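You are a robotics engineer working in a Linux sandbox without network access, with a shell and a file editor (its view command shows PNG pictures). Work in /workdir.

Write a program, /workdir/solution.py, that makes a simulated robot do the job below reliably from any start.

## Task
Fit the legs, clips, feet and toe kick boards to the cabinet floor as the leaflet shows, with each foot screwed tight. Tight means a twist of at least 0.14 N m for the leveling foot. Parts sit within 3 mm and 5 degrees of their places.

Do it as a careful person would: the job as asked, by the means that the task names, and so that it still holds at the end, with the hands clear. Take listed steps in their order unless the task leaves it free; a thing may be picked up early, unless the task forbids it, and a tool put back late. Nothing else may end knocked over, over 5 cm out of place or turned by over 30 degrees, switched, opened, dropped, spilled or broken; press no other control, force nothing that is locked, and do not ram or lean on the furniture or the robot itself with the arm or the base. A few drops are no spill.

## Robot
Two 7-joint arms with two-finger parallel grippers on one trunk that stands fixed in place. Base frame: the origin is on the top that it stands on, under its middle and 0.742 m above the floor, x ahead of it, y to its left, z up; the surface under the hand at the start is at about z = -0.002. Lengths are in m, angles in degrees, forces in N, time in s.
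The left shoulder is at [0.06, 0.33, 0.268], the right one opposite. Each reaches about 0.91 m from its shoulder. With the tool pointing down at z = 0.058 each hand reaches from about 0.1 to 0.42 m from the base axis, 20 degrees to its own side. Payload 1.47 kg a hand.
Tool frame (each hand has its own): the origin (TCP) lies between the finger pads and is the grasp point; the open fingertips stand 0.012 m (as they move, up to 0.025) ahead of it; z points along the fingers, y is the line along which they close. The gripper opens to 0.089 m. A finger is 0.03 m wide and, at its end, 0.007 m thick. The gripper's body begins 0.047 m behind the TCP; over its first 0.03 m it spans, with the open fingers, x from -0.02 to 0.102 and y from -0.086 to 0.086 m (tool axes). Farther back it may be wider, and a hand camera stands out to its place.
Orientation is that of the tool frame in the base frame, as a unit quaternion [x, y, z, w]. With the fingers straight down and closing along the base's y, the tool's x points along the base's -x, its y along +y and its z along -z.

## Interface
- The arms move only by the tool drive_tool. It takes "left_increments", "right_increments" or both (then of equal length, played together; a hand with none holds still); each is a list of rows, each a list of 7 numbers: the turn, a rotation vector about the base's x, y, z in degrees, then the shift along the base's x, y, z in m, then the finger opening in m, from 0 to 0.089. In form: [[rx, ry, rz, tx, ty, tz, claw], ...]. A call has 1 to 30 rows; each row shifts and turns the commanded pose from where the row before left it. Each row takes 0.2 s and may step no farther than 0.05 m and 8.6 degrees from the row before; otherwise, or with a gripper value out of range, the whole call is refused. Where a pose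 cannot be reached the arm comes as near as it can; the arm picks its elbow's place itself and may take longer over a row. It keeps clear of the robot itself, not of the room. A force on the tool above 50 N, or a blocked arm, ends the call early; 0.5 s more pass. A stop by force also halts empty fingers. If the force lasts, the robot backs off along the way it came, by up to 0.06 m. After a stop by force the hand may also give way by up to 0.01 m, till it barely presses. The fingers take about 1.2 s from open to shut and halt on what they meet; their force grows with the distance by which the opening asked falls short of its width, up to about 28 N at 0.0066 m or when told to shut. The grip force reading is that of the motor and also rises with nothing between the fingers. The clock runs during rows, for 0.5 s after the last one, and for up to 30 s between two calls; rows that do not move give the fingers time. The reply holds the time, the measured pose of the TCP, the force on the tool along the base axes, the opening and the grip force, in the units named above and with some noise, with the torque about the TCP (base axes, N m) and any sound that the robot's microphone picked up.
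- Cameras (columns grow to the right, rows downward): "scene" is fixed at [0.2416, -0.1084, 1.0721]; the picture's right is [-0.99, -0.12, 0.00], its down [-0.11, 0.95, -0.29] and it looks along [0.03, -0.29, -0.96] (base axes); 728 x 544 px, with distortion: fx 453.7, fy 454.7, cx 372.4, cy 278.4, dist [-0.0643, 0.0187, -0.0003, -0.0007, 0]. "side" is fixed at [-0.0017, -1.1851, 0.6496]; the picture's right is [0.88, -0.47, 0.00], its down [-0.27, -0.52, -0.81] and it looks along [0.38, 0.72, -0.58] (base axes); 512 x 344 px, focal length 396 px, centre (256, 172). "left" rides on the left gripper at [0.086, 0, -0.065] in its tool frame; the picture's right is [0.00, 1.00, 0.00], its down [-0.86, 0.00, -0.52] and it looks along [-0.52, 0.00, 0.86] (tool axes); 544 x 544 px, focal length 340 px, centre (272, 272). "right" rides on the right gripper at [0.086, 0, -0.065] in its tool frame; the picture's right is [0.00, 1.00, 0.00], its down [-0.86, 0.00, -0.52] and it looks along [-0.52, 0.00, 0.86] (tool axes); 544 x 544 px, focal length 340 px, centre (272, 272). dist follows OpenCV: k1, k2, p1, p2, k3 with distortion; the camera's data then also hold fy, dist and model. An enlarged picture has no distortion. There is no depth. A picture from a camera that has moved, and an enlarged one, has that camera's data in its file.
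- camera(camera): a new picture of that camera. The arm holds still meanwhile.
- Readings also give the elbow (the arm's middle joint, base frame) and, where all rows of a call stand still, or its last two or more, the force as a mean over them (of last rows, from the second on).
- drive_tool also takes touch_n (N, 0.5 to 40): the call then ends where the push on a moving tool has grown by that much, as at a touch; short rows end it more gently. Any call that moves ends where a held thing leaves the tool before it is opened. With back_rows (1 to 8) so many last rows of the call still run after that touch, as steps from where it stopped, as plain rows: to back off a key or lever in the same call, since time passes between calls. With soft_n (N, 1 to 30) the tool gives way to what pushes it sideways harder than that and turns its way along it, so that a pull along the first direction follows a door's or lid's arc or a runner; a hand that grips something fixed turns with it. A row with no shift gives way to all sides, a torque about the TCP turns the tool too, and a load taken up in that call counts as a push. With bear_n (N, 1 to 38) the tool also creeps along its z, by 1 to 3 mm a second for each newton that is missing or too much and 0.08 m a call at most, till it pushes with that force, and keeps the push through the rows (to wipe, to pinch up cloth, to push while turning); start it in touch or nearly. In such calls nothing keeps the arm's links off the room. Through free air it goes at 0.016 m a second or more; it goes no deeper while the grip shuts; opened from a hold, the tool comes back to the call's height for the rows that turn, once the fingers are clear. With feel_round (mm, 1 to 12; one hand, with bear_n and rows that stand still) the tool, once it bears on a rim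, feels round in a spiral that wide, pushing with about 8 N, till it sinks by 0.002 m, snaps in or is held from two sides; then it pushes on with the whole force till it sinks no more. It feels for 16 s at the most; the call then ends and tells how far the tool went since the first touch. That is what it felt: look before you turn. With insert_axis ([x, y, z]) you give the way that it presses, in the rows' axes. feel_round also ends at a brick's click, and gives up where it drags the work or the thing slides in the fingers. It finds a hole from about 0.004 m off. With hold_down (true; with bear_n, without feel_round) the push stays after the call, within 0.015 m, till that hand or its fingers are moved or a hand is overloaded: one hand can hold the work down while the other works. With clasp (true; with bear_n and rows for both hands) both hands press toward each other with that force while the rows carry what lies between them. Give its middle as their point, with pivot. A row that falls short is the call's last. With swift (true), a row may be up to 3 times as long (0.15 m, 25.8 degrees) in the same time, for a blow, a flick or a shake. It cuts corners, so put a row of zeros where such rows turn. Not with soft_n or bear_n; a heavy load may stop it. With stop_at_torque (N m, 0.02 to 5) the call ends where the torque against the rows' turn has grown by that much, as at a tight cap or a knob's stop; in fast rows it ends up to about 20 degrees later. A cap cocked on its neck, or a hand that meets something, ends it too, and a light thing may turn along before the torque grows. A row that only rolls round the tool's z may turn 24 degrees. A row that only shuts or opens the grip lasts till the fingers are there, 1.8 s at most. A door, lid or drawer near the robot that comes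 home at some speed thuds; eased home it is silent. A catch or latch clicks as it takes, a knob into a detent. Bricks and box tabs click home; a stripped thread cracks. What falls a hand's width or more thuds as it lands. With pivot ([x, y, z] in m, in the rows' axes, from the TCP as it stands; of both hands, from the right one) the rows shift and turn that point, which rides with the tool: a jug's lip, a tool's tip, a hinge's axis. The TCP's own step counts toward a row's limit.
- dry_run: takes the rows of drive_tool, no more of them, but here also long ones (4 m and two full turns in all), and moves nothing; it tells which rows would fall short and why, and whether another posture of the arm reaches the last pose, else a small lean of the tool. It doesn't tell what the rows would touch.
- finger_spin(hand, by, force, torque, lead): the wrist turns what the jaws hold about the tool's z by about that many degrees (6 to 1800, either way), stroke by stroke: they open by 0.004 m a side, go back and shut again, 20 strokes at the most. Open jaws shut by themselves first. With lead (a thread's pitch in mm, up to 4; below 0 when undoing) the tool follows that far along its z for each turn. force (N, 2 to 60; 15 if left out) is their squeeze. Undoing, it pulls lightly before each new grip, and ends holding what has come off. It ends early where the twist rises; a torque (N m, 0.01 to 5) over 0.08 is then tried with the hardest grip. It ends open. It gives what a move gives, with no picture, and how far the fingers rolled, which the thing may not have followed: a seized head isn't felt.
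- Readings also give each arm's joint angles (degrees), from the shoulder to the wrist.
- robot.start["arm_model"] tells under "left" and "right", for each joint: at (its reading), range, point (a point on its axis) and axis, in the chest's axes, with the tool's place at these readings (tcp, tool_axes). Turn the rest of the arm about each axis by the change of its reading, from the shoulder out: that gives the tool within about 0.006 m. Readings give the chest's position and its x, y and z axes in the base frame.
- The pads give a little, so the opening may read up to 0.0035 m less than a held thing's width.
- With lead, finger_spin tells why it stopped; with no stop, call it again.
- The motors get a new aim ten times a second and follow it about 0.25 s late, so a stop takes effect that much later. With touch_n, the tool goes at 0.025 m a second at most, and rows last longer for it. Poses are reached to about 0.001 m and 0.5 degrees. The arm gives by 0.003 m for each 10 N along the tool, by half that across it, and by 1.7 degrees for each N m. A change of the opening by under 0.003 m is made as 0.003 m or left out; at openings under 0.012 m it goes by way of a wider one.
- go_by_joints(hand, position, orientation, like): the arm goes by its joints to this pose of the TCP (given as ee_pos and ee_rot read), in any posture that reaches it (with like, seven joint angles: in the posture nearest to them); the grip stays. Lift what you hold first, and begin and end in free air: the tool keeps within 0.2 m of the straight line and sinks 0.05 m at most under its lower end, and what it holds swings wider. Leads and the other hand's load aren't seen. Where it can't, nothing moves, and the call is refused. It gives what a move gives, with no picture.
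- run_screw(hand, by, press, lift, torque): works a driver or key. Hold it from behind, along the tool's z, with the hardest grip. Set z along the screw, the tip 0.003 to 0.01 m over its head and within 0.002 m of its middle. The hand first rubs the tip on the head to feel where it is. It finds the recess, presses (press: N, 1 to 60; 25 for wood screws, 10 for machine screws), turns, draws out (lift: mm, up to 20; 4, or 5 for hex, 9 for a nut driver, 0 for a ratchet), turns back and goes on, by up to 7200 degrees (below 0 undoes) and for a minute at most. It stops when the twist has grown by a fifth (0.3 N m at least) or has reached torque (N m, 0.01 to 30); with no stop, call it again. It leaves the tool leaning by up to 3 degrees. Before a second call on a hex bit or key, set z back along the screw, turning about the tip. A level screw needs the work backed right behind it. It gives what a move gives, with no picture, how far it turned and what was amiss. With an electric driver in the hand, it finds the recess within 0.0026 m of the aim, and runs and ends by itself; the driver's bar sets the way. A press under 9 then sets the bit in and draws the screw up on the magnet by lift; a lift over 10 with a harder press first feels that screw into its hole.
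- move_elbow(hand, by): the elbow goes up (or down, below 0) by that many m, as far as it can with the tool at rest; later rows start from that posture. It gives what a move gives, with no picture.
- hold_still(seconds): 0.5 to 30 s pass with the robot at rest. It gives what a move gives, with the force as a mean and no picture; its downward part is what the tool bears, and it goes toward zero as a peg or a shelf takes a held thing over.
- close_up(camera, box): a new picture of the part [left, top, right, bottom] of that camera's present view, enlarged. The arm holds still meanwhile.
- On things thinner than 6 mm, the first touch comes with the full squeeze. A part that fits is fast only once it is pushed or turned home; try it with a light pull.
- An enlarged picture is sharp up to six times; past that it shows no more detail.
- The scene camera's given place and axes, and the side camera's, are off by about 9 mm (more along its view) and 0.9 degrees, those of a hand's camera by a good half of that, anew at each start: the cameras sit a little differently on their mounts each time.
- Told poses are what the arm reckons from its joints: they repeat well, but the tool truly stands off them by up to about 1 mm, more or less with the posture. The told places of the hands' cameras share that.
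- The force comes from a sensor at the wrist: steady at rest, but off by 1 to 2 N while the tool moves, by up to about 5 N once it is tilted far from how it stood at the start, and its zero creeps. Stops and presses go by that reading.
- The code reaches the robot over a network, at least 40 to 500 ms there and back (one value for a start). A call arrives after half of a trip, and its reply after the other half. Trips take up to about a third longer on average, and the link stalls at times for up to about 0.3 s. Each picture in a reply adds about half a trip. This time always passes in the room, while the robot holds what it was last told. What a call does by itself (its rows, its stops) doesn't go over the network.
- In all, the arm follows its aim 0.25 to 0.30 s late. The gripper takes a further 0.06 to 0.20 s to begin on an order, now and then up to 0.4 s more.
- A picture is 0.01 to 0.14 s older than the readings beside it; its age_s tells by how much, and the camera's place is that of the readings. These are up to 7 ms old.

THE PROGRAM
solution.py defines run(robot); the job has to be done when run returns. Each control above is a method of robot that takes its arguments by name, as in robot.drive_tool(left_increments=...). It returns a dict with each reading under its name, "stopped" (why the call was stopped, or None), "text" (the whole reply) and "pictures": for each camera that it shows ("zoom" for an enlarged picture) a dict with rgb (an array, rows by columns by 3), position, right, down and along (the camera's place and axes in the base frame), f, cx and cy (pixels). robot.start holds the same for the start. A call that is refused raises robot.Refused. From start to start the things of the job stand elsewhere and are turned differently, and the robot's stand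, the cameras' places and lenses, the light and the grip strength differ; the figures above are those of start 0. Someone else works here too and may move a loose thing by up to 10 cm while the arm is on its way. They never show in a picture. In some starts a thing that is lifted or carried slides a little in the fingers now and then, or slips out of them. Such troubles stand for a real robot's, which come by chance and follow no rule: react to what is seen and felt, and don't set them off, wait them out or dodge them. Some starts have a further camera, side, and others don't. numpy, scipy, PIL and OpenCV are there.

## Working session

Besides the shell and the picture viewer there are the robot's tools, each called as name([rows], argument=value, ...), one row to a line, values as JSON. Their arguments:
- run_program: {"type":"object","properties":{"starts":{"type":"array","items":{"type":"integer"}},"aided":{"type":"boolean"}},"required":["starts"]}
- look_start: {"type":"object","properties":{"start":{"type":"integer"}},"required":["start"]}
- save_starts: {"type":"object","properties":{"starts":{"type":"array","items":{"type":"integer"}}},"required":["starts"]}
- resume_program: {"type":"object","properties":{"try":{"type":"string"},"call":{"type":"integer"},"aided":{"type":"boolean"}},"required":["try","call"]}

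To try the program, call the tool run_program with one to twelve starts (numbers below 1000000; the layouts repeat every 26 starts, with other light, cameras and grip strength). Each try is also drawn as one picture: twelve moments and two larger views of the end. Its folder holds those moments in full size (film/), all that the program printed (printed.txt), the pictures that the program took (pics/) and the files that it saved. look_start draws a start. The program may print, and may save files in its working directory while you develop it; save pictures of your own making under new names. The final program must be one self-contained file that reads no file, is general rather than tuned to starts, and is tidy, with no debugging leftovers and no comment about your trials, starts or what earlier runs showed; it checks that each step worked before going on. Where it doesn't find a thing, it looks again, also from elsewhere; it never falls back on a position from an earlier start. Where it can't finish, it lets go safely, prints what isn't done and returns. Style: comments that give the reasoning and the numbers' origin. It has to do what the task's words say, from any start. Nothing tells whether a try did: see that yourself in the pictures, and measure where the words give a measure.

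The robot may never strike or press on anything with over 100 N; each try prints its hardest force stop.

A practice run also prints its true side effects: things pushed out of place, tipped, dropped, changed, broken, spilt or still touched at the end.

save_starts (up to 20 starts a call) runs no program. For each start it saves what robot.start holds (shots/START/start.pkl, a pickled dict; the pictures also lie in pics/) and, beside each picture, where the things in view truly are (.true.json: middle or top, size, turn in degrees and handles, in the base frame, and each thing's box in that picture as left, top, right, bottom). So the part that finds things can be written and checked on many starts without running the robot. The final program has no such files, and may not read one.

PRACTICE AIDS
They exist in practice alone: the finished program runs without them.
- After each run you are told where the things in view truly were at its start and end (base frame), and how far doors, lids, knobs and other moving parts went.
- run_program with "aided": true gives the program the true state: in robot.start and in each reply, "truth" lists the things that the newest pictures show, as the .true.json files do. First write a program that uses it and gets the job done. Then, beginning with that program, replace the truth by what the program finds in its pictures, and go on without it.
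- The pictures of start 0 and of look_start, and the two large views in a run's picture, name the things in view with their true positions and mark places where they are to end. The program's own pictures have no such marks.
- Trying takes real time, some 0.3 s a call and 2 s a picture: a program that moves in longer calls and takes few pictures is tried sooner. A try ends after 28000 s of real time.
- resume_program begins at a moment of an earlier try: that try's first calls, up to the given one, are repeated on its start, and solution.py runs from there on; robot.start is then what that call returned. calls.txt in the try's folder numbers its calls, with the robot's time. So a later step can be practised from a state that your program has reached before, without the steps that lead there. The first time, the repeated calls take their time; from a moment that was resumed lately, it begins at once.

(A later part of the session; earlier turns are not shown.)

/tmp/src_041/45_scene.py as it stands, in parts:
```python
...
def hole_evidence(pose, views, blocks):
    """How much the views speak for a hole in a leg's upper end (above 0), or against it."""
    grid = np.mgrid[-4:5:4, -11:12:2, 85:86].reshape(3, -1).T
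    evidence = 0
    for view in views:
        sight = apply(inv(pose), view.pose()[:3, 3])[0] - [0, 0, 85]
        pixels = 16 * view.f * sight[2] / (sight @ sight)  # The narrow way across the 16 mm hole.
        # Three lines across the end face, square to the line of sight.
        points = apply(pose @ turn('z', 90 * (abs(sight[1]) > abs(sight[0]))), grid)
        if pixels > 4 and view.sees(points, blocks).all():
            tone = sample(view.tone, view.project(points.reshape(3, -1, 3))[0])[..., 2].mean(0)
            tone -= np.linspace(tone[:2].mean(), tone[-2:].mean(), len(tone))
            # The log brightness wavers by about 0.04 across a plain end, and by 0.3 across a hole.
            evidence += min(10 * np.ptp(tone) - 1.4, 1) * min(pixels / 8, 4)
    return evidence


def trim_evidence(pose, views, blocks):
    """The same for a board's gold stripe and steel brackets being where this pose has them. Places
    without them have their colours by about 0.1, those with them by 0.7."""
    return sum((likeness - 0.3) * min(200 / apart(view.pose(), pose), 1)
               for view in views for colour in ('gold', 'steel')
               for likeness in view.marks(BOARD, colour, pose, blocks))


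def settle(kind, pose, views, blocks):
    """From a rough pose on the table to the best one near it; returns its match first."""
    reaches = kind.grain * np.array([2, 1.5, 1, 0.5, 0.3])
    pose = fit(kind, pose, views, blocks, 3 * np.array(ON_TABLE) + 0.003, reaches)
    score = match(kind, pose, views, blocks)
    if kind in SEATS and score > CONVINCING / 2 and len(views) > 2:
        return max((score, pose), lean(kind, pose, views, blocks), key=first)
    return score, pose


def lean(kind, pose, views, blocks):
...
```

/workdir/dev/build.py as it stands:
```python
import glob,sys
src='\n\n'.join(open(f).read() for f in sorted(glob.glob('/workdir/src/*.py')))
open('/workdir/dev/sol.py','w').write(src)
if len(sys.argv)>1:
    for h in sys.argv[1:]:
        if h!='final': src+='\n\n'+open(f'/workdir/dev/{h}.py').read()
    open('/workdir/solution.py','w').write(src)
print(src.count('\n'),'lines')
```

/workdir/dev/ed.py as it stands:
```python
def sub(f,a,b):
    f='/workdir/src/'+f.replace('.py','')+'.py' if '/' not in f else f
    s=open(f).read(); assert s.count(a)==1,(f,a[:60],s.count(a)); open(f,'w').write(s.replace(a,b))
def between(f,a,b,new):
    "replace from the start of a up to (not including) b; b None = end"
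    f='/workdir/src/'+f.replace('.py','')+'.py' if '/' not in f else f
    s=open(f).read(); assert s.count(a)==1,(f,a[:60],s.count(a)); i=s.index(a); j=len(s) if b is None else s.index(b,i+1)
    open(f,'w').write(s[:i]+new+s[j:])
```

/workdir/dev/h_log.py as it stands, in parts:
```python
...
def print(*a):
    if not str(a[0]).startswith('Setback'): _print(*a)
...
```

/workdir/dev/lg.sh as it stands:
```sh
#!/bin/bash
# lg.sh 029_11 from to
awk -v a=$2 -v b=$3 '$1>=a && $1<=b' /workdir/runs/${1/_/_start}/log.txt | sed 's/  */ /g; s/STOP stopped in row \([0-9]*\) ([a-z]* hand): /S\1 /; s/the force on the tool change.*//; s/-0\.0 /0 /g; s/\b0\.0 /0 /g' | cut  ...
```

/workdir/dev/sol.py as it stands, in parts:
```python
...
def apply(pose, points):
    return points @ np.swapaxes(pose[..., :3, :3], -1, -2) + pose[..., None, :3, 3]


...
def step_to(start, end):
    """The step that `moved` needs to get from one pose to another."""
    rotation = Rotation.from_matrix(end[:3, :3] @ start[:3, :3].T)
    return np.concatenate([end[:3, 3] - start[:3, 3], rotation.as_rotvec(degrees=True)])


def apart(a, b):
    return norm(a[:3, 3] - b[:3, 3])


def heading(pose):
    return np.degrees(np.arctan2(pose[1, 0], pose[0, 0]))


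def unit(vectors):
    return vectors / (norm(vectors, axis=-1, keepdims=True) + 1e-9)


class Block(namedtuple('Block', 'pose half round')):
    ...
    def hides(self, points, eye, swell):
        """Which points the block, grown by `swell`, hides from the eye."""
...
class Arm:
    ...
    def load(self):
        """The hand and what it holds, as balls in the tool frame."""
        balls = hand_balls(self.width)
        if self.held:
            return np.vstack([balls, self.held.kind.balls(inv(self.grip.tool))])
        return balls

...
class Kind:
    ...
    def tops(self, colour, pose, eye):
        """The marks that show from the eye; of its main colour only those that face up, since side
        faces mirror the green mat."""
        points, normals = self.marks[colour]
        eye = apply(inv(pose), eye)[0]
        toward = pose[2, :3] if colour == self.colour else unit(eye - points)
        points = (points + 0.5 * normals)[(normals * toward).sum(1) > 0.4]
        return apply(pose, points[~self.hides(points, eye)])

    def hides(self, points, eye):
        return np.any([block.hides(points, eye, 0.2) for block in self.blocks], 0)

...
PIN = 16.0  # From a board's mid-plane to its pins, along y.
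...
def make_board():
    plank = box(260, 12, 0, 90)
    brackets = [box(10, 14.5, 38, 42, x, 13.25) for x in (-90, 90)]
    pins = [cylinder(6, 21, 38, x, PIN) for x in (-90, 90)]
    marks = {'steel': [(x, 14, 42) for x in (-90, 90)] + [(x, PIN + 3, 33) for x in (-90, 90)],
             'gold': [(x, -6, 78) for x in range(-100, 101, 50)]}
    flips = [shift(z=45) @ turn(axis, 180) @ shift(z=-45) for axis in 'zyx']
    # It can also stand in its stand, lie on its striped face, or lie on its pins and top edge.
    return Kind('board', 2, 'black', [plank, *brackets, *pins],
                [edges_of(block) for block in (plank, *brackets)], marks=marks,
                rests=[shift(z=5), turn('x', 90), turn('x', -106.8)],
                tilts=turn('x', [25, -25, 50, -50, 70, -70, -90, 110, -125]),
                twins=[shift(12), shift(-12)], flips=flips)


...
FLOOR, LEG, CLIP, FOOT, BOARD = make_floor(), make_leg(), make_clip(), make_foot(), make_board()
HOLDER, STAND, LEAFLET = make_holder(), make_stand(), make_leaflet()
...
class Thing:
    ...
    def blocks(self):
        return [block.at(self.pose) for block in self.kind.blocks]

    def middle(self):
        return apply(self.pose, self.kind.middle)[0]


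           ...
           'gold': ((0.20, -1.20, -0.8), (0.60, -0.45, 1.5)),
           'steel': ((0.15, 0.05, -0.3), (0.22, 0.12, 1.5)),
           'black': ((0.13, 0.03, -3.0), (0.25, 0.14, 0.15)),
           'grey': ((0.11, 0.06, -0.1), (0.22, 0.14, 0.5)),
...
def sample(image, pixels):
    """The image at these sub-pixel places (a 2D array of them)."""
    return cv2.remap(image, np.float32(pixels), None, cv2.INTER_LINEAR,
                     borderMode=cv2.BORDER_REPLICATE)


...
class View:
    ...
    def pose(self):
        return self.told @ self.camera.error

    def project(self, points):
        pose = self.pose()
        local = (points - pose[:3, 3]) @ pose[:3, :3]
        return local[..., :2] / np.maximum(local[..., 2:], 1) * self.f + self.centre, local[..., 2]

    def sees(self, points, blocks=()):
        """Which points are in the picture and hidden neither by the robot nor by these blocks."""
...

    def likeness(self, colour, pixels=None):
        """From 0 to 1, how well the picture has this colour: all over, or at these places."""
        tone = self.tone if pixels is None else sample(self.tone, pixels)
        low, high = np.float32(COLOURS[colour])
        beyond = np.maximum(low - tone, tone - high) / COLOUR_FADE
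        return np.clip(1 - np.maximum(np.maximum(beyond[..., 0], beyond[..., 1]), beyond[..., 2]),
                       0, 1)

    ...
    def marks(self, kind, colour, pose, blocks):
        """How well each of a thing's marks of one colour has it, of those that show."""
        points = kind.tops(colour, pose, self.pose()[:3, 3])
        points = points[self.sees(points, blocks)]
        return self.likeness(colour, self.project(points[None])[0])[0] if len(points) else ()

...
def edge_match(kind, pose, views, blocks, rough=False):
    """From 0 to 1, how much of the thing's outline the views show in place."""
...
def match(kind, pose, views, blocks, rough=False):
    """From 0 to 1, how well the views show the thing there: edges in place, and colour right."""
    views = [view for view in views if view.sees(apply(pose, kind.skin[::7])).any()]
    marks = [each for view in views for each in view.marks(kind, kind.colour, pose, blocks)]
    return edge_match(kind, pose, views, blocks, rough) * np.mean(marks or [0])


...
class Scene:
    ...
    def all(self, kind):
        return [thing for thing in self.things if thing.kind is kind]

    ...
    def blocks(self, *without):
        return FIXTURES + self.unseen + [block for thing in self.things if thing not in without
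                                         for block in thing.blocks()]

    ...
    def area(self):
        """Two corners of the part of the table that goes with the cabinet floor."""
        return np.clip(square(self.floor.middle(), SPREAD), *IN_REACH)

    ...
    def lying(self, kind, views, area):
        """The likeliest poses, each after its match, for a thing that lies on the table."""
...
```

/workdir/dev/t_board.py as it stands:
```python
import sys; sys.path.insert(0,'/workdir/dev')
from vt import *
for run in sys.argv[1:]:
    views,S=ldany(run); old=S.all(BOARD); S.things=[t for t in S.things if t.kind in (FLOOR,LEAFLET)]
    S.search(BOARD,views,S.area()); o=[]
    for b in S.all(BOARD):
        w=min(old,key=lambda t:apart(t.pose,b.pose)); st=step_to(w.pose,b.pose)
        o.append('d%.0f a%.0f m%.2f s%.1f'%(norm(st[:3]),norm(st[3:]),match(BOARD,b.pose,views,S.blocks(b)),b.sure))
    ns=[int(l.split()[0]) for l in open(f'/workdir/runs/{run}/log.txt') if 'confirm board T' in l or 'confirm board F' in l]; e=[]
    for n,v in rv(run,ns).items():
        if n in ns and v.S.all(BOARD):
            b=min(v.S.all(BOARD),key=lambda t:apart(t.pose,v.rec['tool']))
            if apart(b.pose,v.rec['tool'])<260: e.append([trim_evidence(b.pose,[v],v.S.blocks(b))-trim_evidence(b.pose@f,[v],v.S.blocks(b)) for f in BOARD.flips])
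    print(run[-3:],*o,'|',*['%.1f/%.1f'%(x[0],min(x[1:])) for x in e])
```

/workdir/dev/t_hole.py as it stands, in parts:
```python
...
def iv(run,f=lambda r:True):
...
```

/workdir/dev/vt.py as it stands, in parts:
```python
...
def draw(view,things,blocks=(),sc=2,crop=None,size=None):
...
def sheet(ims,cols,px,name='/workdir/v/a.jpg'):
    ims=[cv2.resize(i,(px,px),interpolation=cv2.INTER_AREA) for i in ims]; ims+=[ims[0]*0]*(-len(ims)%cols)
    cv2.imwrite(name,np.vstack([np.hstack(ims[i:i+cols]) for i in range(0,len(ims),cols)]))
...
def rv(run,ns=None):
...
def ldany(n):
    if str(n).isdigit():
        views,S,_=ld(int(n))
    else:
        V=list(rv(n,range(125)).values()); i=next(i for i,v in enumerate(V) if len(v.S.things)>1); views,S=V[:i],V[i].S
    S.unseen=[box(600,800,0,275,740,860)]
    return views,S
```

```bash
cd /workdir && cat dev/show.py dev/crop.py dev/ev.sh; dev/ev.sh 043_229 | tail -70
```

```text
import sys; sys.path.insert(0,'/workdir/dev')
from vt import *
import os
# show.py run:n1,n2 run:a-b ...  (env O=1 overlay, PX, C)
ims=[]
for a in sys.argv[1:]:
    run,ns=a.split(':'); ns=range(int(ns.split('-')[0]),int(ns.split('-')[1])+1) if '-' in ns else list(map(int,ns.split(',')))
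    for n,v in rv(run.replace('_','_start'),ns).items():
        if n in ns:
            v.camera.error=v.rec['error']; im=draw(v,v.S.things if os.environ.get('O') else []); cv2.putText(im,f'{run}:{n}',(10,50),0,1.6,(0,255,255),4); ims.append(im)
if os.path.exists('/workdir/v/a.jpg'): os.remove('/workdir/v/a.jpg')
sheet(ims,min(len(ims),int(os.environ.get('C',3))),int(os.environ.get('PX',450)))
import sys,os; sys.path.insert(0,'/workdir/dev')
from vt import *
# crop.py run:a-b:x,y,z ...  crops round a point (env O overlay, S size mm, PX, C, M max per arg)
ims=[]; E=lambda k,d:int(os.environ.get(k,d))
for a in sys.argv[1:]:
    run,ns,c=a.split(':'); c=np.array(list(map(float,c.split(',')))); ns=range(int(ns.split('-')[0]),int(ns.split('-')[1])+1) if '-' in ns else list(map(int,ns.split(','))); k=0
    for n,v in rv(run.replace('_','_start'),ns).items():
        v.camera.error=v.rec['error']
        if n in ns and v.sees(c[None])[0] and k<E('M',4):
            k+=1; im=cv2.resize(draw(v,v.S.things if E('O',0) else [],sc=3,crop=c,size=E('S',170)),(300,300),interpolation=cv2.INTER_AREA); cv2.putText(im,f'{run[4:]}:{n}',(4,18),0,.6,(0,255,255),2); ims.append(im)
sheet(ims,min(len(ims),E('C',4)),E('PX',240))
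#!/bin/bash
# ev.sh 035_115 [from to]: steps and setbacks only
awk -v a=${2:-0} -v b=${3:-99999} '$1>=a && $1<=b' /workdir/runs/${1/_/_start}/log.txt | grep "== [fmsh][iola]\|== s[et]\|SETBACK\|refresh" | grep -v "SETBACK go_by" | sed 's/  */ /g; s/\.[0-9]//g; s/!! SETBACK/!!/' | cut -d' ' -f2,4- | cut -c1-${W:-140}
85 == slide right cabinet floor[277 -320 -8|172 t0] g5 [316 -331 -8|172 t0]
97 == fit_part right leg[41 -224 -8|86 t0] g7 [-90 52 21|0 t0]
112 == set_in right [398 -394 12|83 t0]
118 == fit_part right leg[97 -81 -8|82 t0] g0 [90 -52 21|0 t0]
131 == set_in right [232 -268 12|173 t0]
137 == fit_part right leg[276 -87 -8|58 t0] g1 [90 52 21|0 t0]
150 == set_in right [220 -372 12|83 t0]
156 == fit_part right leg[346 -71 -8|33 t0] g1 [-90 -52 21|0 t0]
169 == set_in right [410 -289 12|-96 t0]
175 == fit_part right clip[102 -785 -8|-112 t0] g0 [-90 52 39|90 t0]
190 == set_in right [398 -393 30|-96 t0]
198 == fit_part right clip[193 -765 -8|-104 t0] g3 [-90 -52 39|-90 t0]
208 !! a clip slipped out of the fingers
221 refresh 4 views; gone new clip[268 -747 -8|-106 t0]
221 == fit_part right clip[302 -788 -8|-62 t0] g3 [-90 -52 39|-90 t0]
236 == set_in right [410 -289 30|83 t0]
245 == fit_part right clip[388 -746 -8|-94 t0] g3 [90 -52 39|-90 t0]
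264 == set_in right [230 -268 30|83 t0]
272 == fit_part right clip[268 -747 -8|-106 t0] g24 [90 52 39|90 t0]
285 == set_in right [218 -372 30|-96 t0]
293 == fit_part right foot[99 -576 -8|11 t0] g0 [-90 52 86|0 t0]
308 == set_in right [397 -393 77|-6 t0]
313 == finish right foot[397 -393 86|173 t0] g0 [-90 52 86|0 t0]
360 == fit_part right foot[47 -496 -8|11 t0] g1 [90 52 86|0 t0]
374 == set_in right [218 -372 77|-141 t0]
379 == finish right foot[219 -372 86|173 t0] g0 [90 52 86|0 t0]
443 == move_aside right foot[209 -629 -5|74 t51] g18 [89 -580 -8|0 t0]
455 == set_down right [89 -580 -8|0 t0]
461 == fit_part right foot[89 -580 -8|0 t0] g0 [-90 -52 86|0 t0]
474 == set_in right [410 -289 77|173 t0]
479 == finish right foot[410 -288 88|173 t0] g0 [-90 -52 86|0 t0]
609 == move_aside right foot[385 -635 -5|89 t51] g6 [336 -780 -5|0 t51]
621 == set_down right [336 -780 -5|0 t51]
627 == fit_part right foot[336 -780 -5|180 t51] g4 [90 -52 86|0 t0]
644 == set_in right [232 -268 77|38 t0]
649 == finish right foot[232 -268 86|173 t0] g0 [90 -52 86|0 t0]
701 == fit_part right board[296 -532 -3|-6 t0] g0 [0 101 18|180 t0]
715 == set_in right [304 -431 9|-6 t0]
722 == fit_part right board[240 53 -8|31 t0] g0 [0 -101 18|0 t0]
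730 !! a board slipped out of the fingers
743 refresh 4 views; gone new board[242 50 -3|30 t89]
743 == hand_over right board[242 50 -3|30 t89] g72 
748 !! a board is not where it was
760 refresh 4 views; gone new
760 == hand_over right board[288 -27 -3|-149 t89] g72 
786 == set_down left [250 21 -8|0 t0]
792 == fit_part right board[250 21 -8|0 t0] g0 [0 -101 18|0 t0]
810 == set_in right [327 -229 9|173 t0]
829 refresh 4 views; gone new
```

```bash
cd /workdir && S=330 M=9 C=3 PX=480 python3 - <<'E'
import sys,os; sys.path.insert(0,'/workdir/dev')
from vt import *
c=np.array([265,11,5.]); ims=[]
for n,v in rv('043_start229',range(731,770)).items():
    v.camera.error=v.rec['error']
    if 731<=n<770 and v.sees(c[None])[0]:
        im=cv2.resize(draw(v,[],sc=3,crop=c,size=330),(480,480),interpolation=cv2.INTER_AREA); cv2.putText(im,f'{n}',(4,18),0,.6,(0,255,255),2); ims.append(im)
sheet(ims[:12],4,400)
E
```

```text
(no output)
```

View /workdir/v/a.jpg

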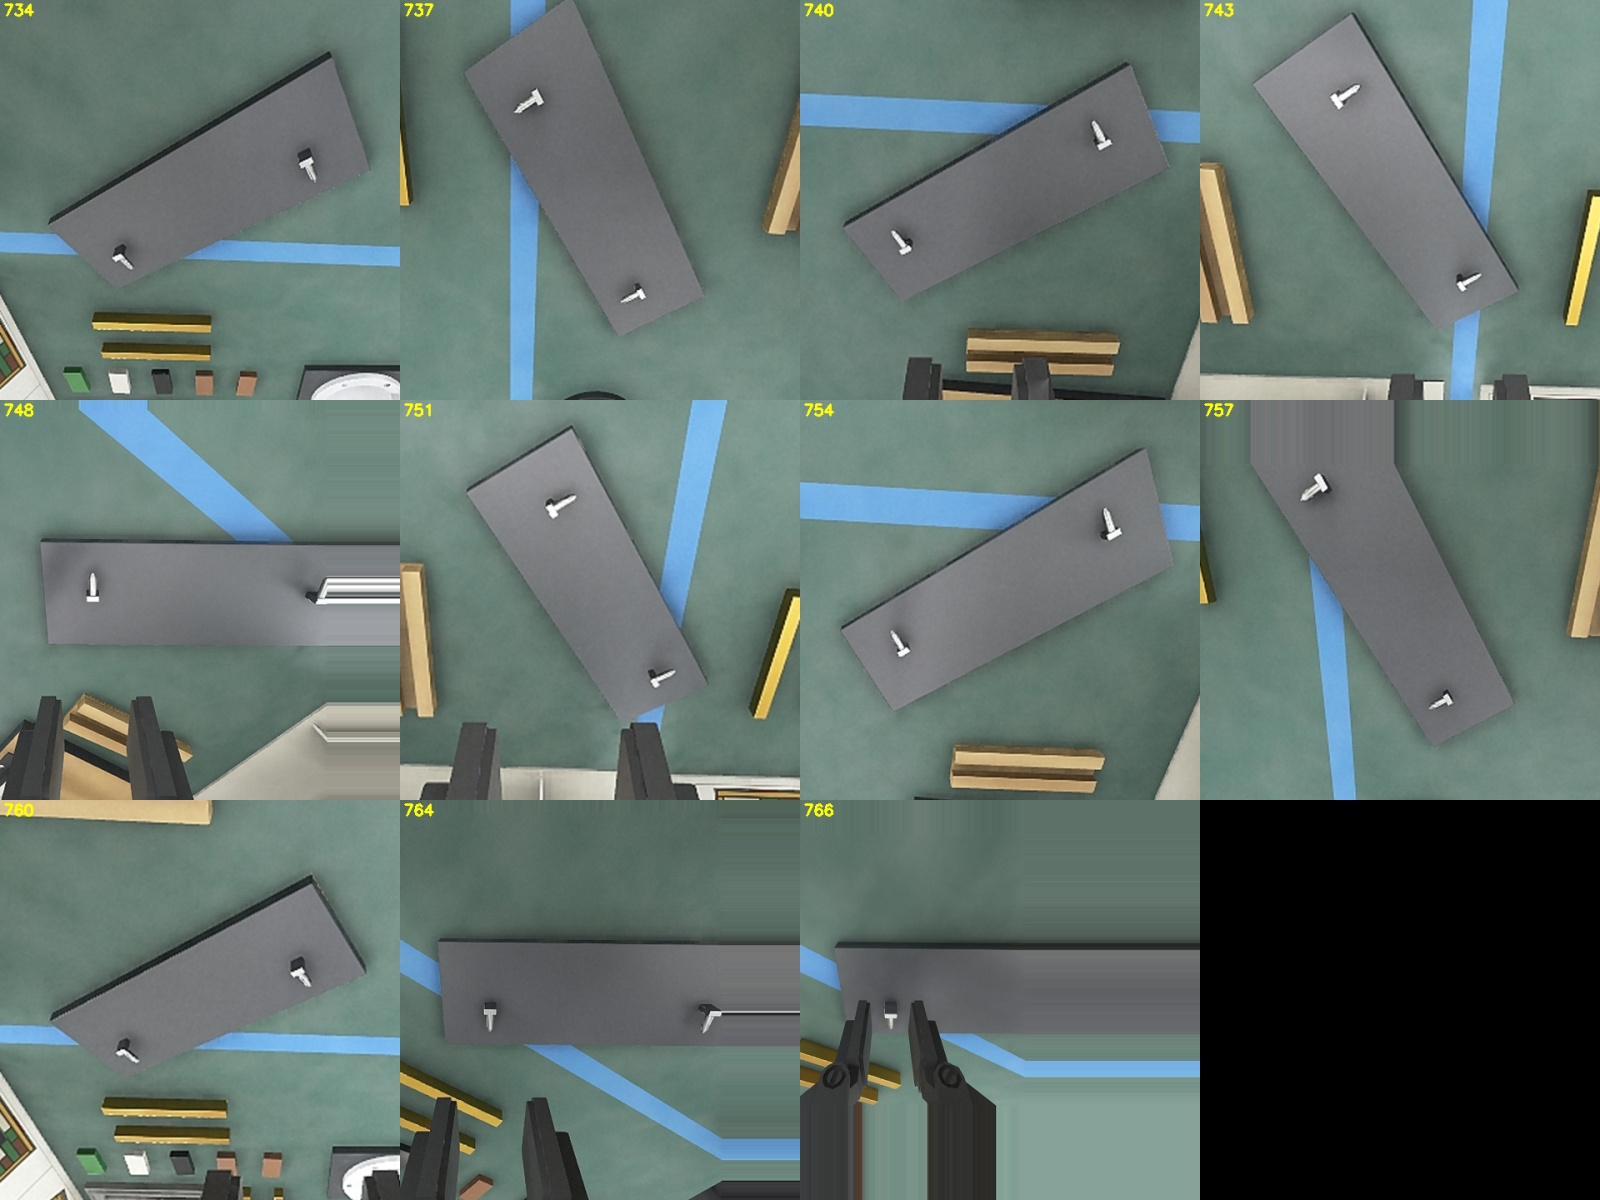

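```bash
cd /workdir && cat dev/par.sh; cat > dev/t_steel.py <<'E'
import sys; sys.path.insert(0,'/workdir/dev')
from t_hole import *
PT=np.array([(x,14,42.5) for x in(-90,90)]+[(x,19.5,31) for x in(-90,90)]+[(x,9.5,37.5) for x in(-90,90)],float); NR=np.array([(0,0,1)]*2+[(0,1,0)]*2+[(0,0,-1)]*2,float)
def feats(v,pose,blocks):
    eye=apply(inv(pose),v.pose()[:3,3])[0]; o=[]
    for p,nr in zip(PT,NR):
        up=pose[2,:3]@nr; face=unit(eye-p)@nr
        if face<.3 or BOARD.hides(p[None],eye)[0]: continue
        P=apply(pose,p+np.array([[0,0,0],[-11,0,0],[11,0,0]]))
        if not v.sees(P,blocks).all(): continue
        t=sample(v.tone,v.project(P[None])[0])[0]
        o.append((up,face,norm(eye-p),*t[0],t[0,2]-t[1:,2].max(),t[0,2]-t[1:,2].mean()))
    return o
if __name__=='__main__':
    run=sys.argv[1]; R=[]; first0=None
    for v in iv(run,lambda r:r['n']<330 or r['n']%3==0):
        bs=v.S.all(BOARD)
        if first0 is None: first0=[b.pose for b in bs]
        for b in bs:
            if b is v.held: continue
            if b.seat is None and min(norm(step_to(p,b.pose)) for p in first0)>6: continue
            if run.endswith('229') and v.rec['n']>722: continue
            for i,f in enumerate([np.eye(4),*BOARD.flips]):
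                R+=[(i,b.seat is not None,*x) for x in feats(v,b.pose@f,v.S.blocks(b))]
    pickle.dump(np.array(R),open(f'/tmp/st_{run}.pkl','wb'))
E
time dev/par.sh t_steel.py $(ls runs | grep '^04[13]_start')
```

```text
#!/bin/bash
# par.sh script args... : two at a time
export OMP_NUM_THREADS=1 OPENBLAS_NUM_THREADS=1; s=$1; shift; printf '%s\n' "$@" | xargs -P2 -n1 python3 /workdir/dev/$s
real	0m26.434s
user	0m48.949s
sys	0m2.878s
```

```bash
cd /workdir && python3 - <<'E'
import sys; sys.path.insert(0,'/workdir/dev')
from t_steel import *
R=np.vstack([pickle.load(open(f,'rb')) for f in glob.glob('/tmp/st_04*.pkl')])
# cols: flip, seated, up, face, dist, r,b,g, relmax, relmean
for seated in 0,1:
  for upn,ups in ('up',R[:,2]>.5),('side',abs(R[:,2])<.5):
    for lo,hi in (0,250),(250,450),(450,700):
      for i in range(4):
        m=(R[:,0]==i)&(R[:,1]==seated)&ups&(R[:,4]>lo)&(R[:,4]<hi)
        if m.sum()>3: print(seated,upn,lo,i,m.sum(),'abs',np.percentile(R[m,7],[10,50,90]),'relmax',np.percentile(R[m,8],[10,50,90]),'hue',np.percentile(R[m,5],[10,90]),np.percentile(R[m,6],[10,90]))
V=rv('043_start229',range(731,770)); pose=V[748].S.all(BOARD)[-1].pose; print(pose[:3,3])
for n in 734,737,740,743,748,764,766:
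    v=V[n]; v.camera.error=v.rec['error']
    for i,f in enumerate([np.eye(4),*BOARD.flips]):
        x=feats(v,pose@f,[])
        if x: print(n,i,*[np.array(y)[[0,3,4,5,6]] for y in x])
E
```

```text
0 up 0 0 204 abs [-0.29  0.19  0.95] relmax [0.43 0.82 1.25] hue [0.17 0.2 ] [0.05 0.09]
0 up 0 1 84 abs [-0.94 -0.55 -0.09] relmax [-0.13 -0.04 -0.01] hue [-0.    0.16] [-0.02  0.08]
0 up 0 2 153 abs [-0.9  -0.29  0.88] relmax [-0.16 -0.    1.19] hue [0.13 0.21] [0.01 0.09]
0 up 0 3 67 abs [-0.72 -0.32  0.13] relmax [-0.11 -0.04  0.01] hue [0.04 0.26] [-0.23  0.06]
0 up 250 0 1099 abs [-0.62 -0.05  0.66] relmax [0.11 0.67 1.14] hue [0.17 0.2 ] [0.06 0.1 ]
0 up 250 1 372 abs [-0.95 -0.63 -0.18] relmax [-0.09 -0.03  0.01] hue [0.02 0.18] [-0.02  0.09]
0 up 250 2 638 abs [-0.86 -0.55  0.41] relmax [-0.14 -0.07  0.8 ] hue [0.1  0.19] [0.04 0.1 ]
0 up 250 3 235 abs [-0.84 -0.56 -0.19] relmax [-0.08 -0.03  0.  ] hue [0.02 0.19] [-0.08  0.1 ]
0 up 450 0 241 abs [-0.8  -0.38  0.4 ] relmax [-0.02  0.33  0.89] hue [0.16 0.2 ] [0.06 0.1 ]
0 up 450 1 178 abs [-1.06 -0.81 -0.22] relmax [-0.19 -0.02  0.01] hue [0.05 0.19] [-0.04  0.11]
0 up 450 2 100 abs [-0.86 -0.57  0.11] relmax [-0.33 -0.06  0.47] hue [0.11 0.19] [0.03 0.11]
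0 up 450 3 84 abs [-1.02 -0.67 -0.21] relmax [-0.11 -0.03  0.  ] hue [0.03 0.2 ] [-0.04  0.09]
0 side 0 0 80 abs [-0.59 -0.42 -0.26] relmax [-0.33  0.13  0.48] hue [-0.08  0.12] [-0.1  -0.02]
0 side 0 1 30 abs [-1.07 -0.94 -0.71] relmax [-0.16 -0.03  0.01] hue [0.02 0.17] [-0.01  0.08]
0 side 0 2 163 abs [-0.94 -0.54  0.14] relmax [-0.54  0.01  0.87] hue [0.13 0.21] [0.02 0.09]
0 side 0 3 41 abs [-0.95 -0.82 -0.66] relmax [-0.07 -0.03  0.  ] hue [0.09 0.18] [-0.02  0.1 ]
0 side 250 0 772 abs [-0.65 -0.44 -0.25] relmax [-0.06  0.36  0.56] hue [-0.06  0.19] [-0.12 -0.  ]
0 side 250 1 176 abs [-1.13 -0.88 -0.58] relmax [-0.34 -0.03  0.01] hue [0.04 0.17] [-0.   0.1]
0 side 250 2 714 abs [-0.92 -0.66 -0.15] relmax [-0.42 -0.05  0.58] hue [0.11 0.19] [0.05 0.11]
0 side 250 3 169 abs [-1.   -0.8  -0.55] relmax [-0.04 -0.02  0.01] hue [0.07 0.18] [0.03 0.11]
0 side 450 0 212 abs [-0.68 -0.45 -0.27] relmax [0.08 0.39 0.52] hue [-0.03  0.2 ] [-0.1  0. ]
0 side 450 1 133 abs [-1.21 -0.94 -0.51] relmax [-0.21 -0.02  0.01] hue [0.04 0.17] [-0.01  0.11]
0 side 450 2 143 abs [-0.93 -0.71 -0.42] relmax [-0.32 -0.06  0.24] hue [0.12 0.19] [0.04 0.11]
0 side 450 3 94 abs [-1.06 -0.86 -0.54] relmax [-0.06 -0.02  0.01] hue [0.09 0.19] [0.01 0.11]
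1 up 0 2 10 abs [-0.24  0.38  0.88] relmax [-0.49  0.9   1.1 ] hue [0.17 0.22] [-0.    0.09]
1 up 0 3 10 abs [-0.17  0.04  0.41] relmax [-0.07 -0.01  0.03] hue [0.27 0.34] [-0.31 -0.21]
1 up 250 0 96 abs [-0.45  0.31  0.82] relmax [0.04 0.63 1.03] hue [0.17 0.2 ] [0.03 0.09]
1 up 250 1 54 abs [-0.63 -0.3  -0.08] relmax [-0.16 -0.04 -0.  ] hue [0.02 0.31] [-0.15  0.01]
1 up 250 2 80 abs [-0.82 -0.47  0.4 ] relmax [-0.46 -0.11  0.69] hue [0.18 0.3 ] [-0.11  0.06]
1 up 250 3 45 abs [-0.4  -0.13  0.08] relmax [-0.1  -0.02  0.04] hue [0.24 0.34] [-0.21 -0.1 ]
1 up 450 0 18 abs [-0.49  0.01  0.26] relmax [-0.18  0.26  0.38] hue [0.16 0.2 ] [0.   0.07]
1 up 450 2 12 abs [-0.73 -0.69 -0.5 ] relmax [-0.28 -0.1  -0.04] hue [0.16 0.26] [-0.06  0.01]
1 side 250 1 4 abs [-0.73 -0.46 -0.27] relmax [-0.05 -0.01  0.03] hue [0.26 0.31] [-0.16 -0.1 ]
1 side 250 3 4 abs [-0.83 -0.68 -0.61] relmax [-0.02 -0.01  0.01] hue [0.13 0.17] [0.01 0.04]
[242.74  50.59  -3.02]
734 0 [-0.    0.13  0.15 -0.84 -0.7 ] [-0.    0.14  0.14 -0.8  -0.72] [1.   0.17 0.07 0.44 0.57] [1.   0.17 0.07 0.43 0.5 ]
734 2 [ 1.    0.17  0.09 -0.06 -0.01] [ 1.    0.17  0.11 -0.11 -0.03] [-0.    0.17  0.09 -0.07  0.  ]
737 0 [1.   0.18 0.07 0.53 0.53] [1.   0.18 0.07 0.55 0.71]
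737 2 [ 1.    0.15  0.09 -0.11 -0.02] [ 1.    0.18  0.09 -0.02 -0.02]
740 0 [1.   0.18 0.08 0.57 0.67] [1.   0.18 0.07 0.63 0.8 ]
740 2 [ 0.    0.17  0.09 -0.18 -0.04] [ 0.    0.18  0.1  -0.11 -0.01] [ 1.    0.17  0.1  -0.16 -0.02] [ 1.    0.18  0.11 -0.08 -0.  ]
743 0 [1.   0.19 0.07 0.78 0.79] [1.   0.18 0.07 0.44 0.54]
743 2 [ 1.    0.17  0.1  -0.09 -0.03] [ 1.    0.18  0.1  -0.02 -0.03]
748 0 [1.   0.18 0.07 0.85 0.97]
748 2 [ 0.    0.19  0.1  -0.11 -0.04] [ 1.    0.17  0.1  -0.1  -0.03]
764 0 [-0.    0.16  0.15 -0.77 -0.54] [1.   0.18 0.05 0.52 0.7 ]
764 2 [ 1.    0.16  0.1  -0.19 -0.05]
766 0 [-0.    0.16  0.12 -0.66 -0.42] [1.   0.19 0.04 0.33 0.45]
766 2 [ 1.    0.15  0.11 -0.38 -0.13]
```

```bash
cd /workdir && cp -r src bak/src_043 && cat > /tmp/e.py <<'E'
from ed import *
between('45_scene','def trim_evidence','def settle(', '''def trim_evidence(pose, views, blocks):
    """The same for a board's gold stripe and steel brackets being where this pose has them."""
    evidence = 0
    for view in views:
        signs = list(view.marks(BOARD, 'gold', pose, blocks))
        for point in BOARD.tops('steel', pose, view.pose()[:3, 3]):
            points = point + np.outer((0, -11, 11), pose[:3, 0])
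            if view.sees(points, blocks).all():
                # A lit board can be as bright as shaded steel, so the steel is held against what
                # lies beside it: its log brightness is 0.4 to 1.2 higher.
                steel, *beside = view.brightness(points[None])[0]
                signs.append(np.clip(2 * (steel - max(beside)), 0, 1))
        # Places without the trim give signs of about 0.1, those with it 0.7 and more.
        evidence += np.sum(np.subtract(signs, 0.3)) * min(200 / apart(view.pose(), pose), 1)
    return evidence


''')
sub('45_scene',"tone = sample(view.tone, view.project(points.reshape(3, -1, 3))[0])[..., 2].mean(0)","tone = view.brightness(points.reshape(3, -1, 3)).mean(0)")
sub('40_vision',"           'steel': ((0.15, 0.05, -0.3), (0.22, 0.12, 1.5)),\n","")
sub('40_vision',"    def likeness(self, colour, pixels=None):","""    def brightness(self, points):
        return sample(self.tone, self.project(points)[0])[..., 2]

    def likeness(self, colour, pixels=None):""")
sub('30_parts','''        """The marks that show from the eye; of its main colour only those that face up, since side
        faces mirror the green mat."""''','''        """The marks that show from the eye. Side faces mirror the green mat, which spoils all
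        colours but gold, so the other marks have to face up."""''')
sub('30_parts',"toward = pose[2, :3] if colour == self.colour else unit(eye - points)","toward = unit(eye - points) if colour == 'gold' else pose[2, :3]")
sub('30_parts',"(x, PIN + 3, 33)","(x, PIN + 3, 31)")
E
cat dev/ed.py; PYTHONPATH=dev python3 /tmp/e.py && python3 dev/build.py h_log && grep -n "def settle(" src/45_scene.py && grep -n "steel" src/* && time dev/par.sh t_board.py $(ls runs | grep '^04[13]_start') 038_start224
```

```text
def sub(f,a,b):
    f='/workdir/src/'+f.replace('.py','')+'.py' if '/' not in f else f
    s=open(f).read(); assert s.count(a)==1,(f,a[:60],s.count(a)); open(f,'w').write(s.replace(a,b))
def between(f,a,b,new):
    "replace from the start of a up to (not including) b; b None = end"
    f='/workdir/src/'+f.replace('.py','')+'.py' if '/' not in f else f
    s=open(f).read(); assert s.count(a)==1,(f,a[:60],s.count(a)); i=s.index(a); j=len(s) if b is None else s.index(b,i+1)
    open(f,'w').write(s[:i]+new+s[j:])
2348 lines
225:def settle(kind, pose, views, blocks):
src/30_parts.py:167:    marks = {'steel': [(x, 14, 42) for x in (-90, 90)] + [(x, PIN + 3, 31) for x in (-90, 90)],
src/45_scene.py:209:    """The same for a board's gold stripe and steel brackets being where this pose has them."""
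src/45_scene.py:213:        for point in BOARD.tops('steel', pose, view.pose()[:3, 3]):
src/45_scene.py:216:                # A lit board can be as bright as shaded steel, so the steel is held against what
src/45_scene.py:218:                steel, *beside = view.brightness(points[None])[0]
src/45_scene.py:219:                signs.append(np.clip(2 * (steel - max(beside)), 0, 1))
209 d0 a0 m0.58 s3.5 d0 a0 m0.52 s5.1 | 1.3/0.9 2.0/1.4 1.3/0.9 1.9/1.4 1.2/0.8 1.3/0.9 2.0/1.4 1.3/0.9
210 d0 a0 m0.49 s4.9 d1 a0 m0.39 s7.8 | 1.3/0.9 0.9/0.6 1.3/0.9 1.3/0.9 1.0/0.7 1.3/0.9
211 d0 a0 m0.51 s7.6 d1 a1 m0.50 s4.1 | 1.3/0.9 1.9/1.3 1.1/0.7 1.3/0.9 1.9/1.3 1.3/0.9
214 d0 a0 m0.56 s6.6 d0 a0 m0.55 s2.4 | 1.3/0.9 1.2/0.7 1.1/0.7 1.3/0.9 1.9/1.3 1.3/0.9
215 d0 a0 m0.57 s4.3 d2 a1 m0.51 s6.9 | 1.3/0.9 0.9/0.4 1.2/0.9 0.9/0.5 1.8/1.3 1.2/0.9
217 d0 a0 m0.53 s5.4 d0 a0 m0.44 s6.4 | 1.3/0.9 1.9/1.3 1.3/0.9 1.3/0.9 1.0/0.4
220 d0 a0 m0.57 s4.8 d0 a0 m0.45 s4.3 | 1.3/0.9 1.8/1.3 0.9/0.6 1.3/0.9 1.8/1.2 1.3/0.9
219 d0 a0 m0.51 s6.5 d1 a1 m0.40 s5.3 | 1.3/0.9 1.8/1.2 1.1/0.7 1.4/0.9 2.0/1.4 1.3/0.9
222 d0 a0 m0.57 s5.8 d0 a0 m0.53 s7.0 | 1.3/0.9 1.0/0.4 1.1/0.8 1.3/0.9 1.9/1.4 1.2/0.9
225 d0 a0 m0.54 s4.4 d0 a0 m0.42 s5.5 | 1.2/0.8 1.7/1.1 1.1/0.8 1.3/0.9 1.8/1.3 1.2/0.9
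112 d0 a0 m0.52 s7.6 d0 a0 m0.46 s7.1 | 1.3/0.9 1.9/1.3 1.3/0.9 1.3/0.9 1.9/1.3 1.3/0.9
130 d0 a0 m0.46 s5.3 d1 a0 m0.46 s5.3 | 1.4/0.9 2.0/1.4 1.2/0.8 1.2/0.9 1.9/1.3 1.2/0.9
156 d0 a0 m0.52 s6.9 d0 a0 m0.48 s7.2 | 1.3/0.9 1.9/1.3 1.1/0.7 1.3/0.9 1.8/1.3 1.3/0.9
224 d2 a1 m0.55 s6.9 d0 a0 m0.58 s11.3 | 0.7/0.5 1.0/0.7 0.0/-0.4 1.3/0.9 1.4/0.8 1.3/0.9
227 d0 a0 m0.40 s4.9 d5 a0 m0.39 s4.0 | 1.2/0.8 1.7/1.2 1.1/0.7 1.8/1.2 1.5/1.1 1.2/0.8 1.7/1.2 1.2/0.8
226 d0 a0 m0.55 s6.0 d2 a2 m0.41 s6.7 | 1.3/0.9 1.4/0.8 1.3/0.9 1.3/0.9 1.9/1.3 1.3/0.9
231 d0 a0 m0.53 s4.7 d0 a0 m0.51 s5.5 | 1.3/0.9 1.9/1.3 1.3/0.9 1.3/0.9 1.8/1.3 1.2/0.9
229 d0 a0 m0.55 s5.3 | 1.3/0.9 1.8/1.2 1.3/0.9 1.3/0.9 2.0/1.4 1.7/0.8 0.9/-0.7 0.3/-1.0 1.0/0.6 0.2/-0.3 0.0/-0.4
232 d0 a0 m0.56 s4.5 d0 a0 m0.56 s5.2 | 1.4/1.0 1.0/0.7 1.0/0.6 1.3/0.9 1.9/1.3 1.3/0.9
233 d0 a0 m0.60 s6.6 | 1.3/0.9 1.9/1.3 1.3/0.9 1.0/0.6 1.5/0.9 1.2/0.9
224 d0 a180 m0.56 s7.8 d0 a0 m0.58 s11.1 | -1.3/-0.4 -1.3/-0.4 -1.9/-0.6 0.0/-0.4 1.3/0.9 1.5/1.0 1.3/0.9
real	4m11.660s
user	7m47.913s
sys	0m4.710s
```

```bash
cd /workdir && dev/lg.sh 043_229 0 90 | grep -v "go_by\|camera\|drive" | cut -c1-400 | head; dev/lg.sh 043_233 0 100 | grep -v "go_by\|camera\|drive" | cut -c1-400 | head; cat > /tmp/t.py <<'E'
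import sys; sys.path.insert(0,'/workdir/dev')
from vt import *
for run in '043_start229','043_start233':
    views,S=ldany(run); S2=list(rv(run,range(200,230)).values())[-1].S
    for b in S2.all(BOARD):
        print(run,b.middle(),'match',match(BOARD,b.pose,views,S2.blocks(b)),edge_match(BOARD,b.pose,views,S2.blocks(b)))
    S.things=[t for t in S.things if t.kind in (FLOOR,LEAFLET)]
    for sc,p in S.lying(BOARD,views,S.area()): print('  ',round(sc,2),Thing(BOARD,p).middle(),round(heading(p)),round(p[2,2],1))
E
python3 /tmp/t.py
```

```text
1 l d5(0 0 0 60.0) [459.9 -42.0 293.8|179.8 t0.1] F -0.2 0 -0.2 T0.00 w88.7 
1 == survey
2 r go [27.7 -701.5 361.7|-94.9 t0.2] F -0.1 0 0 T0.00 w88.7 
4 l go [244.1 430.6 358.0|20.2 t19.9] F -0.1 -0.2 0.3 T0.00 w88.7 
7 l go [499.4 210.9 428.9|90.0 t19.8] F 0.1 -0.1 -0.3 T0.01 w88.7 
10 l go [263.2 200.7 333.9|0.1 t15.1] F 0 -0.2 0.3 T0.01 w88.7 
13 l go [170.2 156.7 344.2|-90.2 t14.9] F 0.2 -0.1 -0.2 T-0.01 w88.7 
16 l go [378.2 48.9 328.8|-170.2 t20.2] F 0.2 0.1 -0.2 T0.01 w88.7 
19 l go [480.9 18.8 429.0|-89.9 t19.7] F 0.1 -0.1 0.1 T-0.02 w88.7 
22 l go [460.1 540.7 386.3|2.9 t5.8] F 0.2 0.1 -0.1 T-0.01 w88.7 
0 == survey
1 r go [27.4 -701.9 362.0|-95.2 t0.3] F 0.1 -0.1 -0.2 T0.01 w88.8 
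3 l go [199.8 425.8 377.9|6.6 t21.7] F -0.1 0.1 -0.1 T0.00 w88.8 
4 l go [243.7 430.8 358.6|20.2 t19.8] F 0 0.4 0.4 T-0.01 w88.8 
7 l go [498.9 211.1 428.1|89.8 t20.0] F -0.4 0.6 -0.5 T-0.02 w88.8 
10 l go [262.9 201.1 333.8|-0.1 t15.1] F 0.5 0.2 -0.1 T0.01 w88.8 
13 l go [170.7 157.1 344.7|-90.2 t15.0] F 0.3 -0.6 0.2 T-0.01 w88.8 
16 l go [379.0 48.6 328.1|-170.5 t19.9] F 0 -0.3 -0.1 T-0.01 w88.8 
19 l go [481.4 19.1 428.7|-90.1 t20.1] F 0.9 -0.9 -0.1 T-0.05 w88.8 
22 l go [459.0 541.5 386.9|2.7 t5.8] F -0.1 -0.1 -0.3 T0.00 w88.8 
043_start229 [ 296.96 -525.05   41.23] match 0.5499595017229988 0.6633834906170558
043_start229 [236.56  59.48  36.23] match 0.23016321233127207 0.36783625562738953
   0.51 [ 296.58 -525.66   40.9 ] 174 -1.0
   0.28 [236.1   60.11  36.23] -148 -1.0
   0.25 [ 352.15 -543.96   40.51] 174 1.0
   0.51 [ 296.59 -525.66   40.91] 174 -1.0
   0.55 [ 296.51 -525.63   41.23] -6 1.0
   0.25 [235.86  60.64  36.35] -148 -1.0
   0.26 [ 352.02 -545.98   41.23] -6 -1.0
   0.21 [ 255.36 -521.     41.23] 174 -1.0
   0.1 [ 318.65 -582.8     4.48] 0 -0.0
   0.12 [ 316.38 -633.18    4.48] 178 -0.0
   0.1 [ 295.19 -632.4     4.48] 178 -0.0
   0.09 [  20.22 -243.24    4.48] -15 -0.0
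   0.14 [ 320.51 -593.42    3.05] -2 -0.3
   0.12 [ 322.2  -550.07    3.05] 177 -0.3
   0.12 [ 296.77 -592.44    3.05] -2 -0.3
   0.12 [ 294.78 -637.14    3.05] -2 -0.3
043_start233 [ 246.7  -427.97   43.23] match 0.606981558260158 0.766528503397078
043_start233 [283.72 241.15  43.13] match 0.46585863674841965 0.6938326386725686
   0.6 [ 246.63 -427.99   43.23] -5 1.0
   0.24 [ 211.24 -439.59   43.23] -5 -1.0
   0.15 [ 264.01 -443.79   43.23] 175 1.0
   0.21 [ 213.02 -425.14   43.23] 175 -1.0
   0.12 [325.56 223.94  48.23] 177 1.0
   0.12 [ 280.75 -445.17   48.23] 176 1.0
   0.59 [ 246.68 -427.84   43.45] -5 1.0
   0.11 [ 348.35 -451.19   48.23] 174 1.0
   0.1 [ 256.59 -485.86   11.48] -1 -0.0
   0.1 [ 309.21 -476.24   11.48] -179 -0.0
   0.09 [ 187.96 -427.66   11.48] 5 -0.0
   0.08 [ 275.77 -454.27   11.48] -20 0.0
   0.13 [ 256.04 -489.16   10.05] -1 -0.3
   0.1 [ 249.67 -456.01   10.05] -179 -0.3
   0.1 [ 271.74 -455.05   10.05] 163 -0.3
   0.09 [ 198.49 -443.23   10.05] -169 -0.3
```

```bash
cd /workdir && dev/lg.sh 043_229 245 292 | cut -c1-150 | grep -n "camera\|==\|pic" ; python3 - <<'E'
import sys,os; sys.path.insert(0,'/workdir/dev')
from vt import *
ims=[]
for n,v in rv('043_start229',range(245,293)).items():
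    if not 245<=n<293: continue
    v.camera.error=v.rec['error']
    t=min(v.S.all(CLIP),key=lambda t:apart(t.pose,v.rec['tool'])); print(n,apart(t.pose,v.rec['tool']))
    im=cv2.resize(draw(v,[],sc=4,crop=t.middle(),size=90),(400,400),interpolation=cv2.INTER_AREA); cv2.putText(im,f'{n}',(4,18),0,.6,(0,255,255),2); ims.append(im)
sheet(ims[:10],5,320)
E
```

```text
3:245 == fit_part right clip[388.1 -746.8 -8.8|-94.4 t0.0] g3 [90.0 -52.3 39.0|-90.0 t0.0]
22:264 == set_in right [230.9 -268.9 30.2|83.4 t0.0]
32:272 == fit_part right clip[268.5 -747.1 -8.8|-106.0 t0.0] g24 [90.0 52.3 39.0|90.0 t0.0]
46:285 == set_in right [218.6 -372.9 30.2|-96.6 t0.0]
245 171.54291481346442
250 169.18213989214604
252 49.23411964695059
259 29.73680586346881
262 32.936246653457594
264 32.9556509312347
272 176.20372245069913
275 170.27094031735336
277 49.98735520893311
283 30.19624628392911
285 30.116553940261944
```

View /workdir/v/a.jpg

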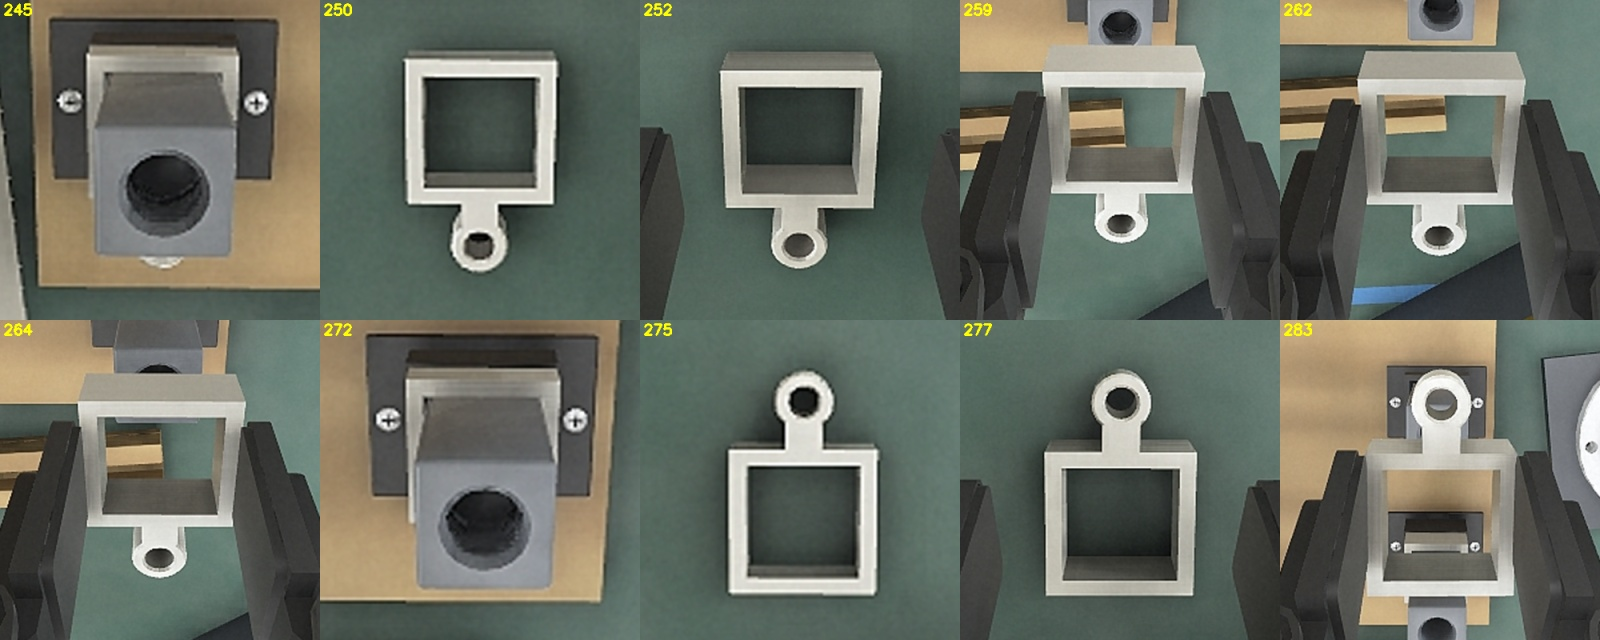

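```bash
cd /workdir && python3 - <<'E'
import sys,os; sys.path.insert(0,'/workdir/dev')
from vt import *
ims=[]
for n,v in rv('043_start229',range(175,293)).items():
    if not 175<=n<293: continue
    v.camera.error=v.rec['error']
    t=min(v.S.all(CLIP),key=lambda t:apart(t.pose,v.rec['tool']))
    if apart(t.pose,v.rec['tool'])>60: continue
    im=cv2.resize(draw(v,[],sc=6,crop=apply(t.pose,np.array([33,0,14.]))[0],size=26),(400,400),interpolation=cv2.INTER_CUBIC)
    im=np.clip((im.astype(float)-150)*2.4,0,255).astype(np.uint8); cv2.putText(im,f'{n}',(4,28),0,1,(0,255,255),2); ims.append(im)
sheet(ims[:12],6,240)
E
```

```text
(no output)
```

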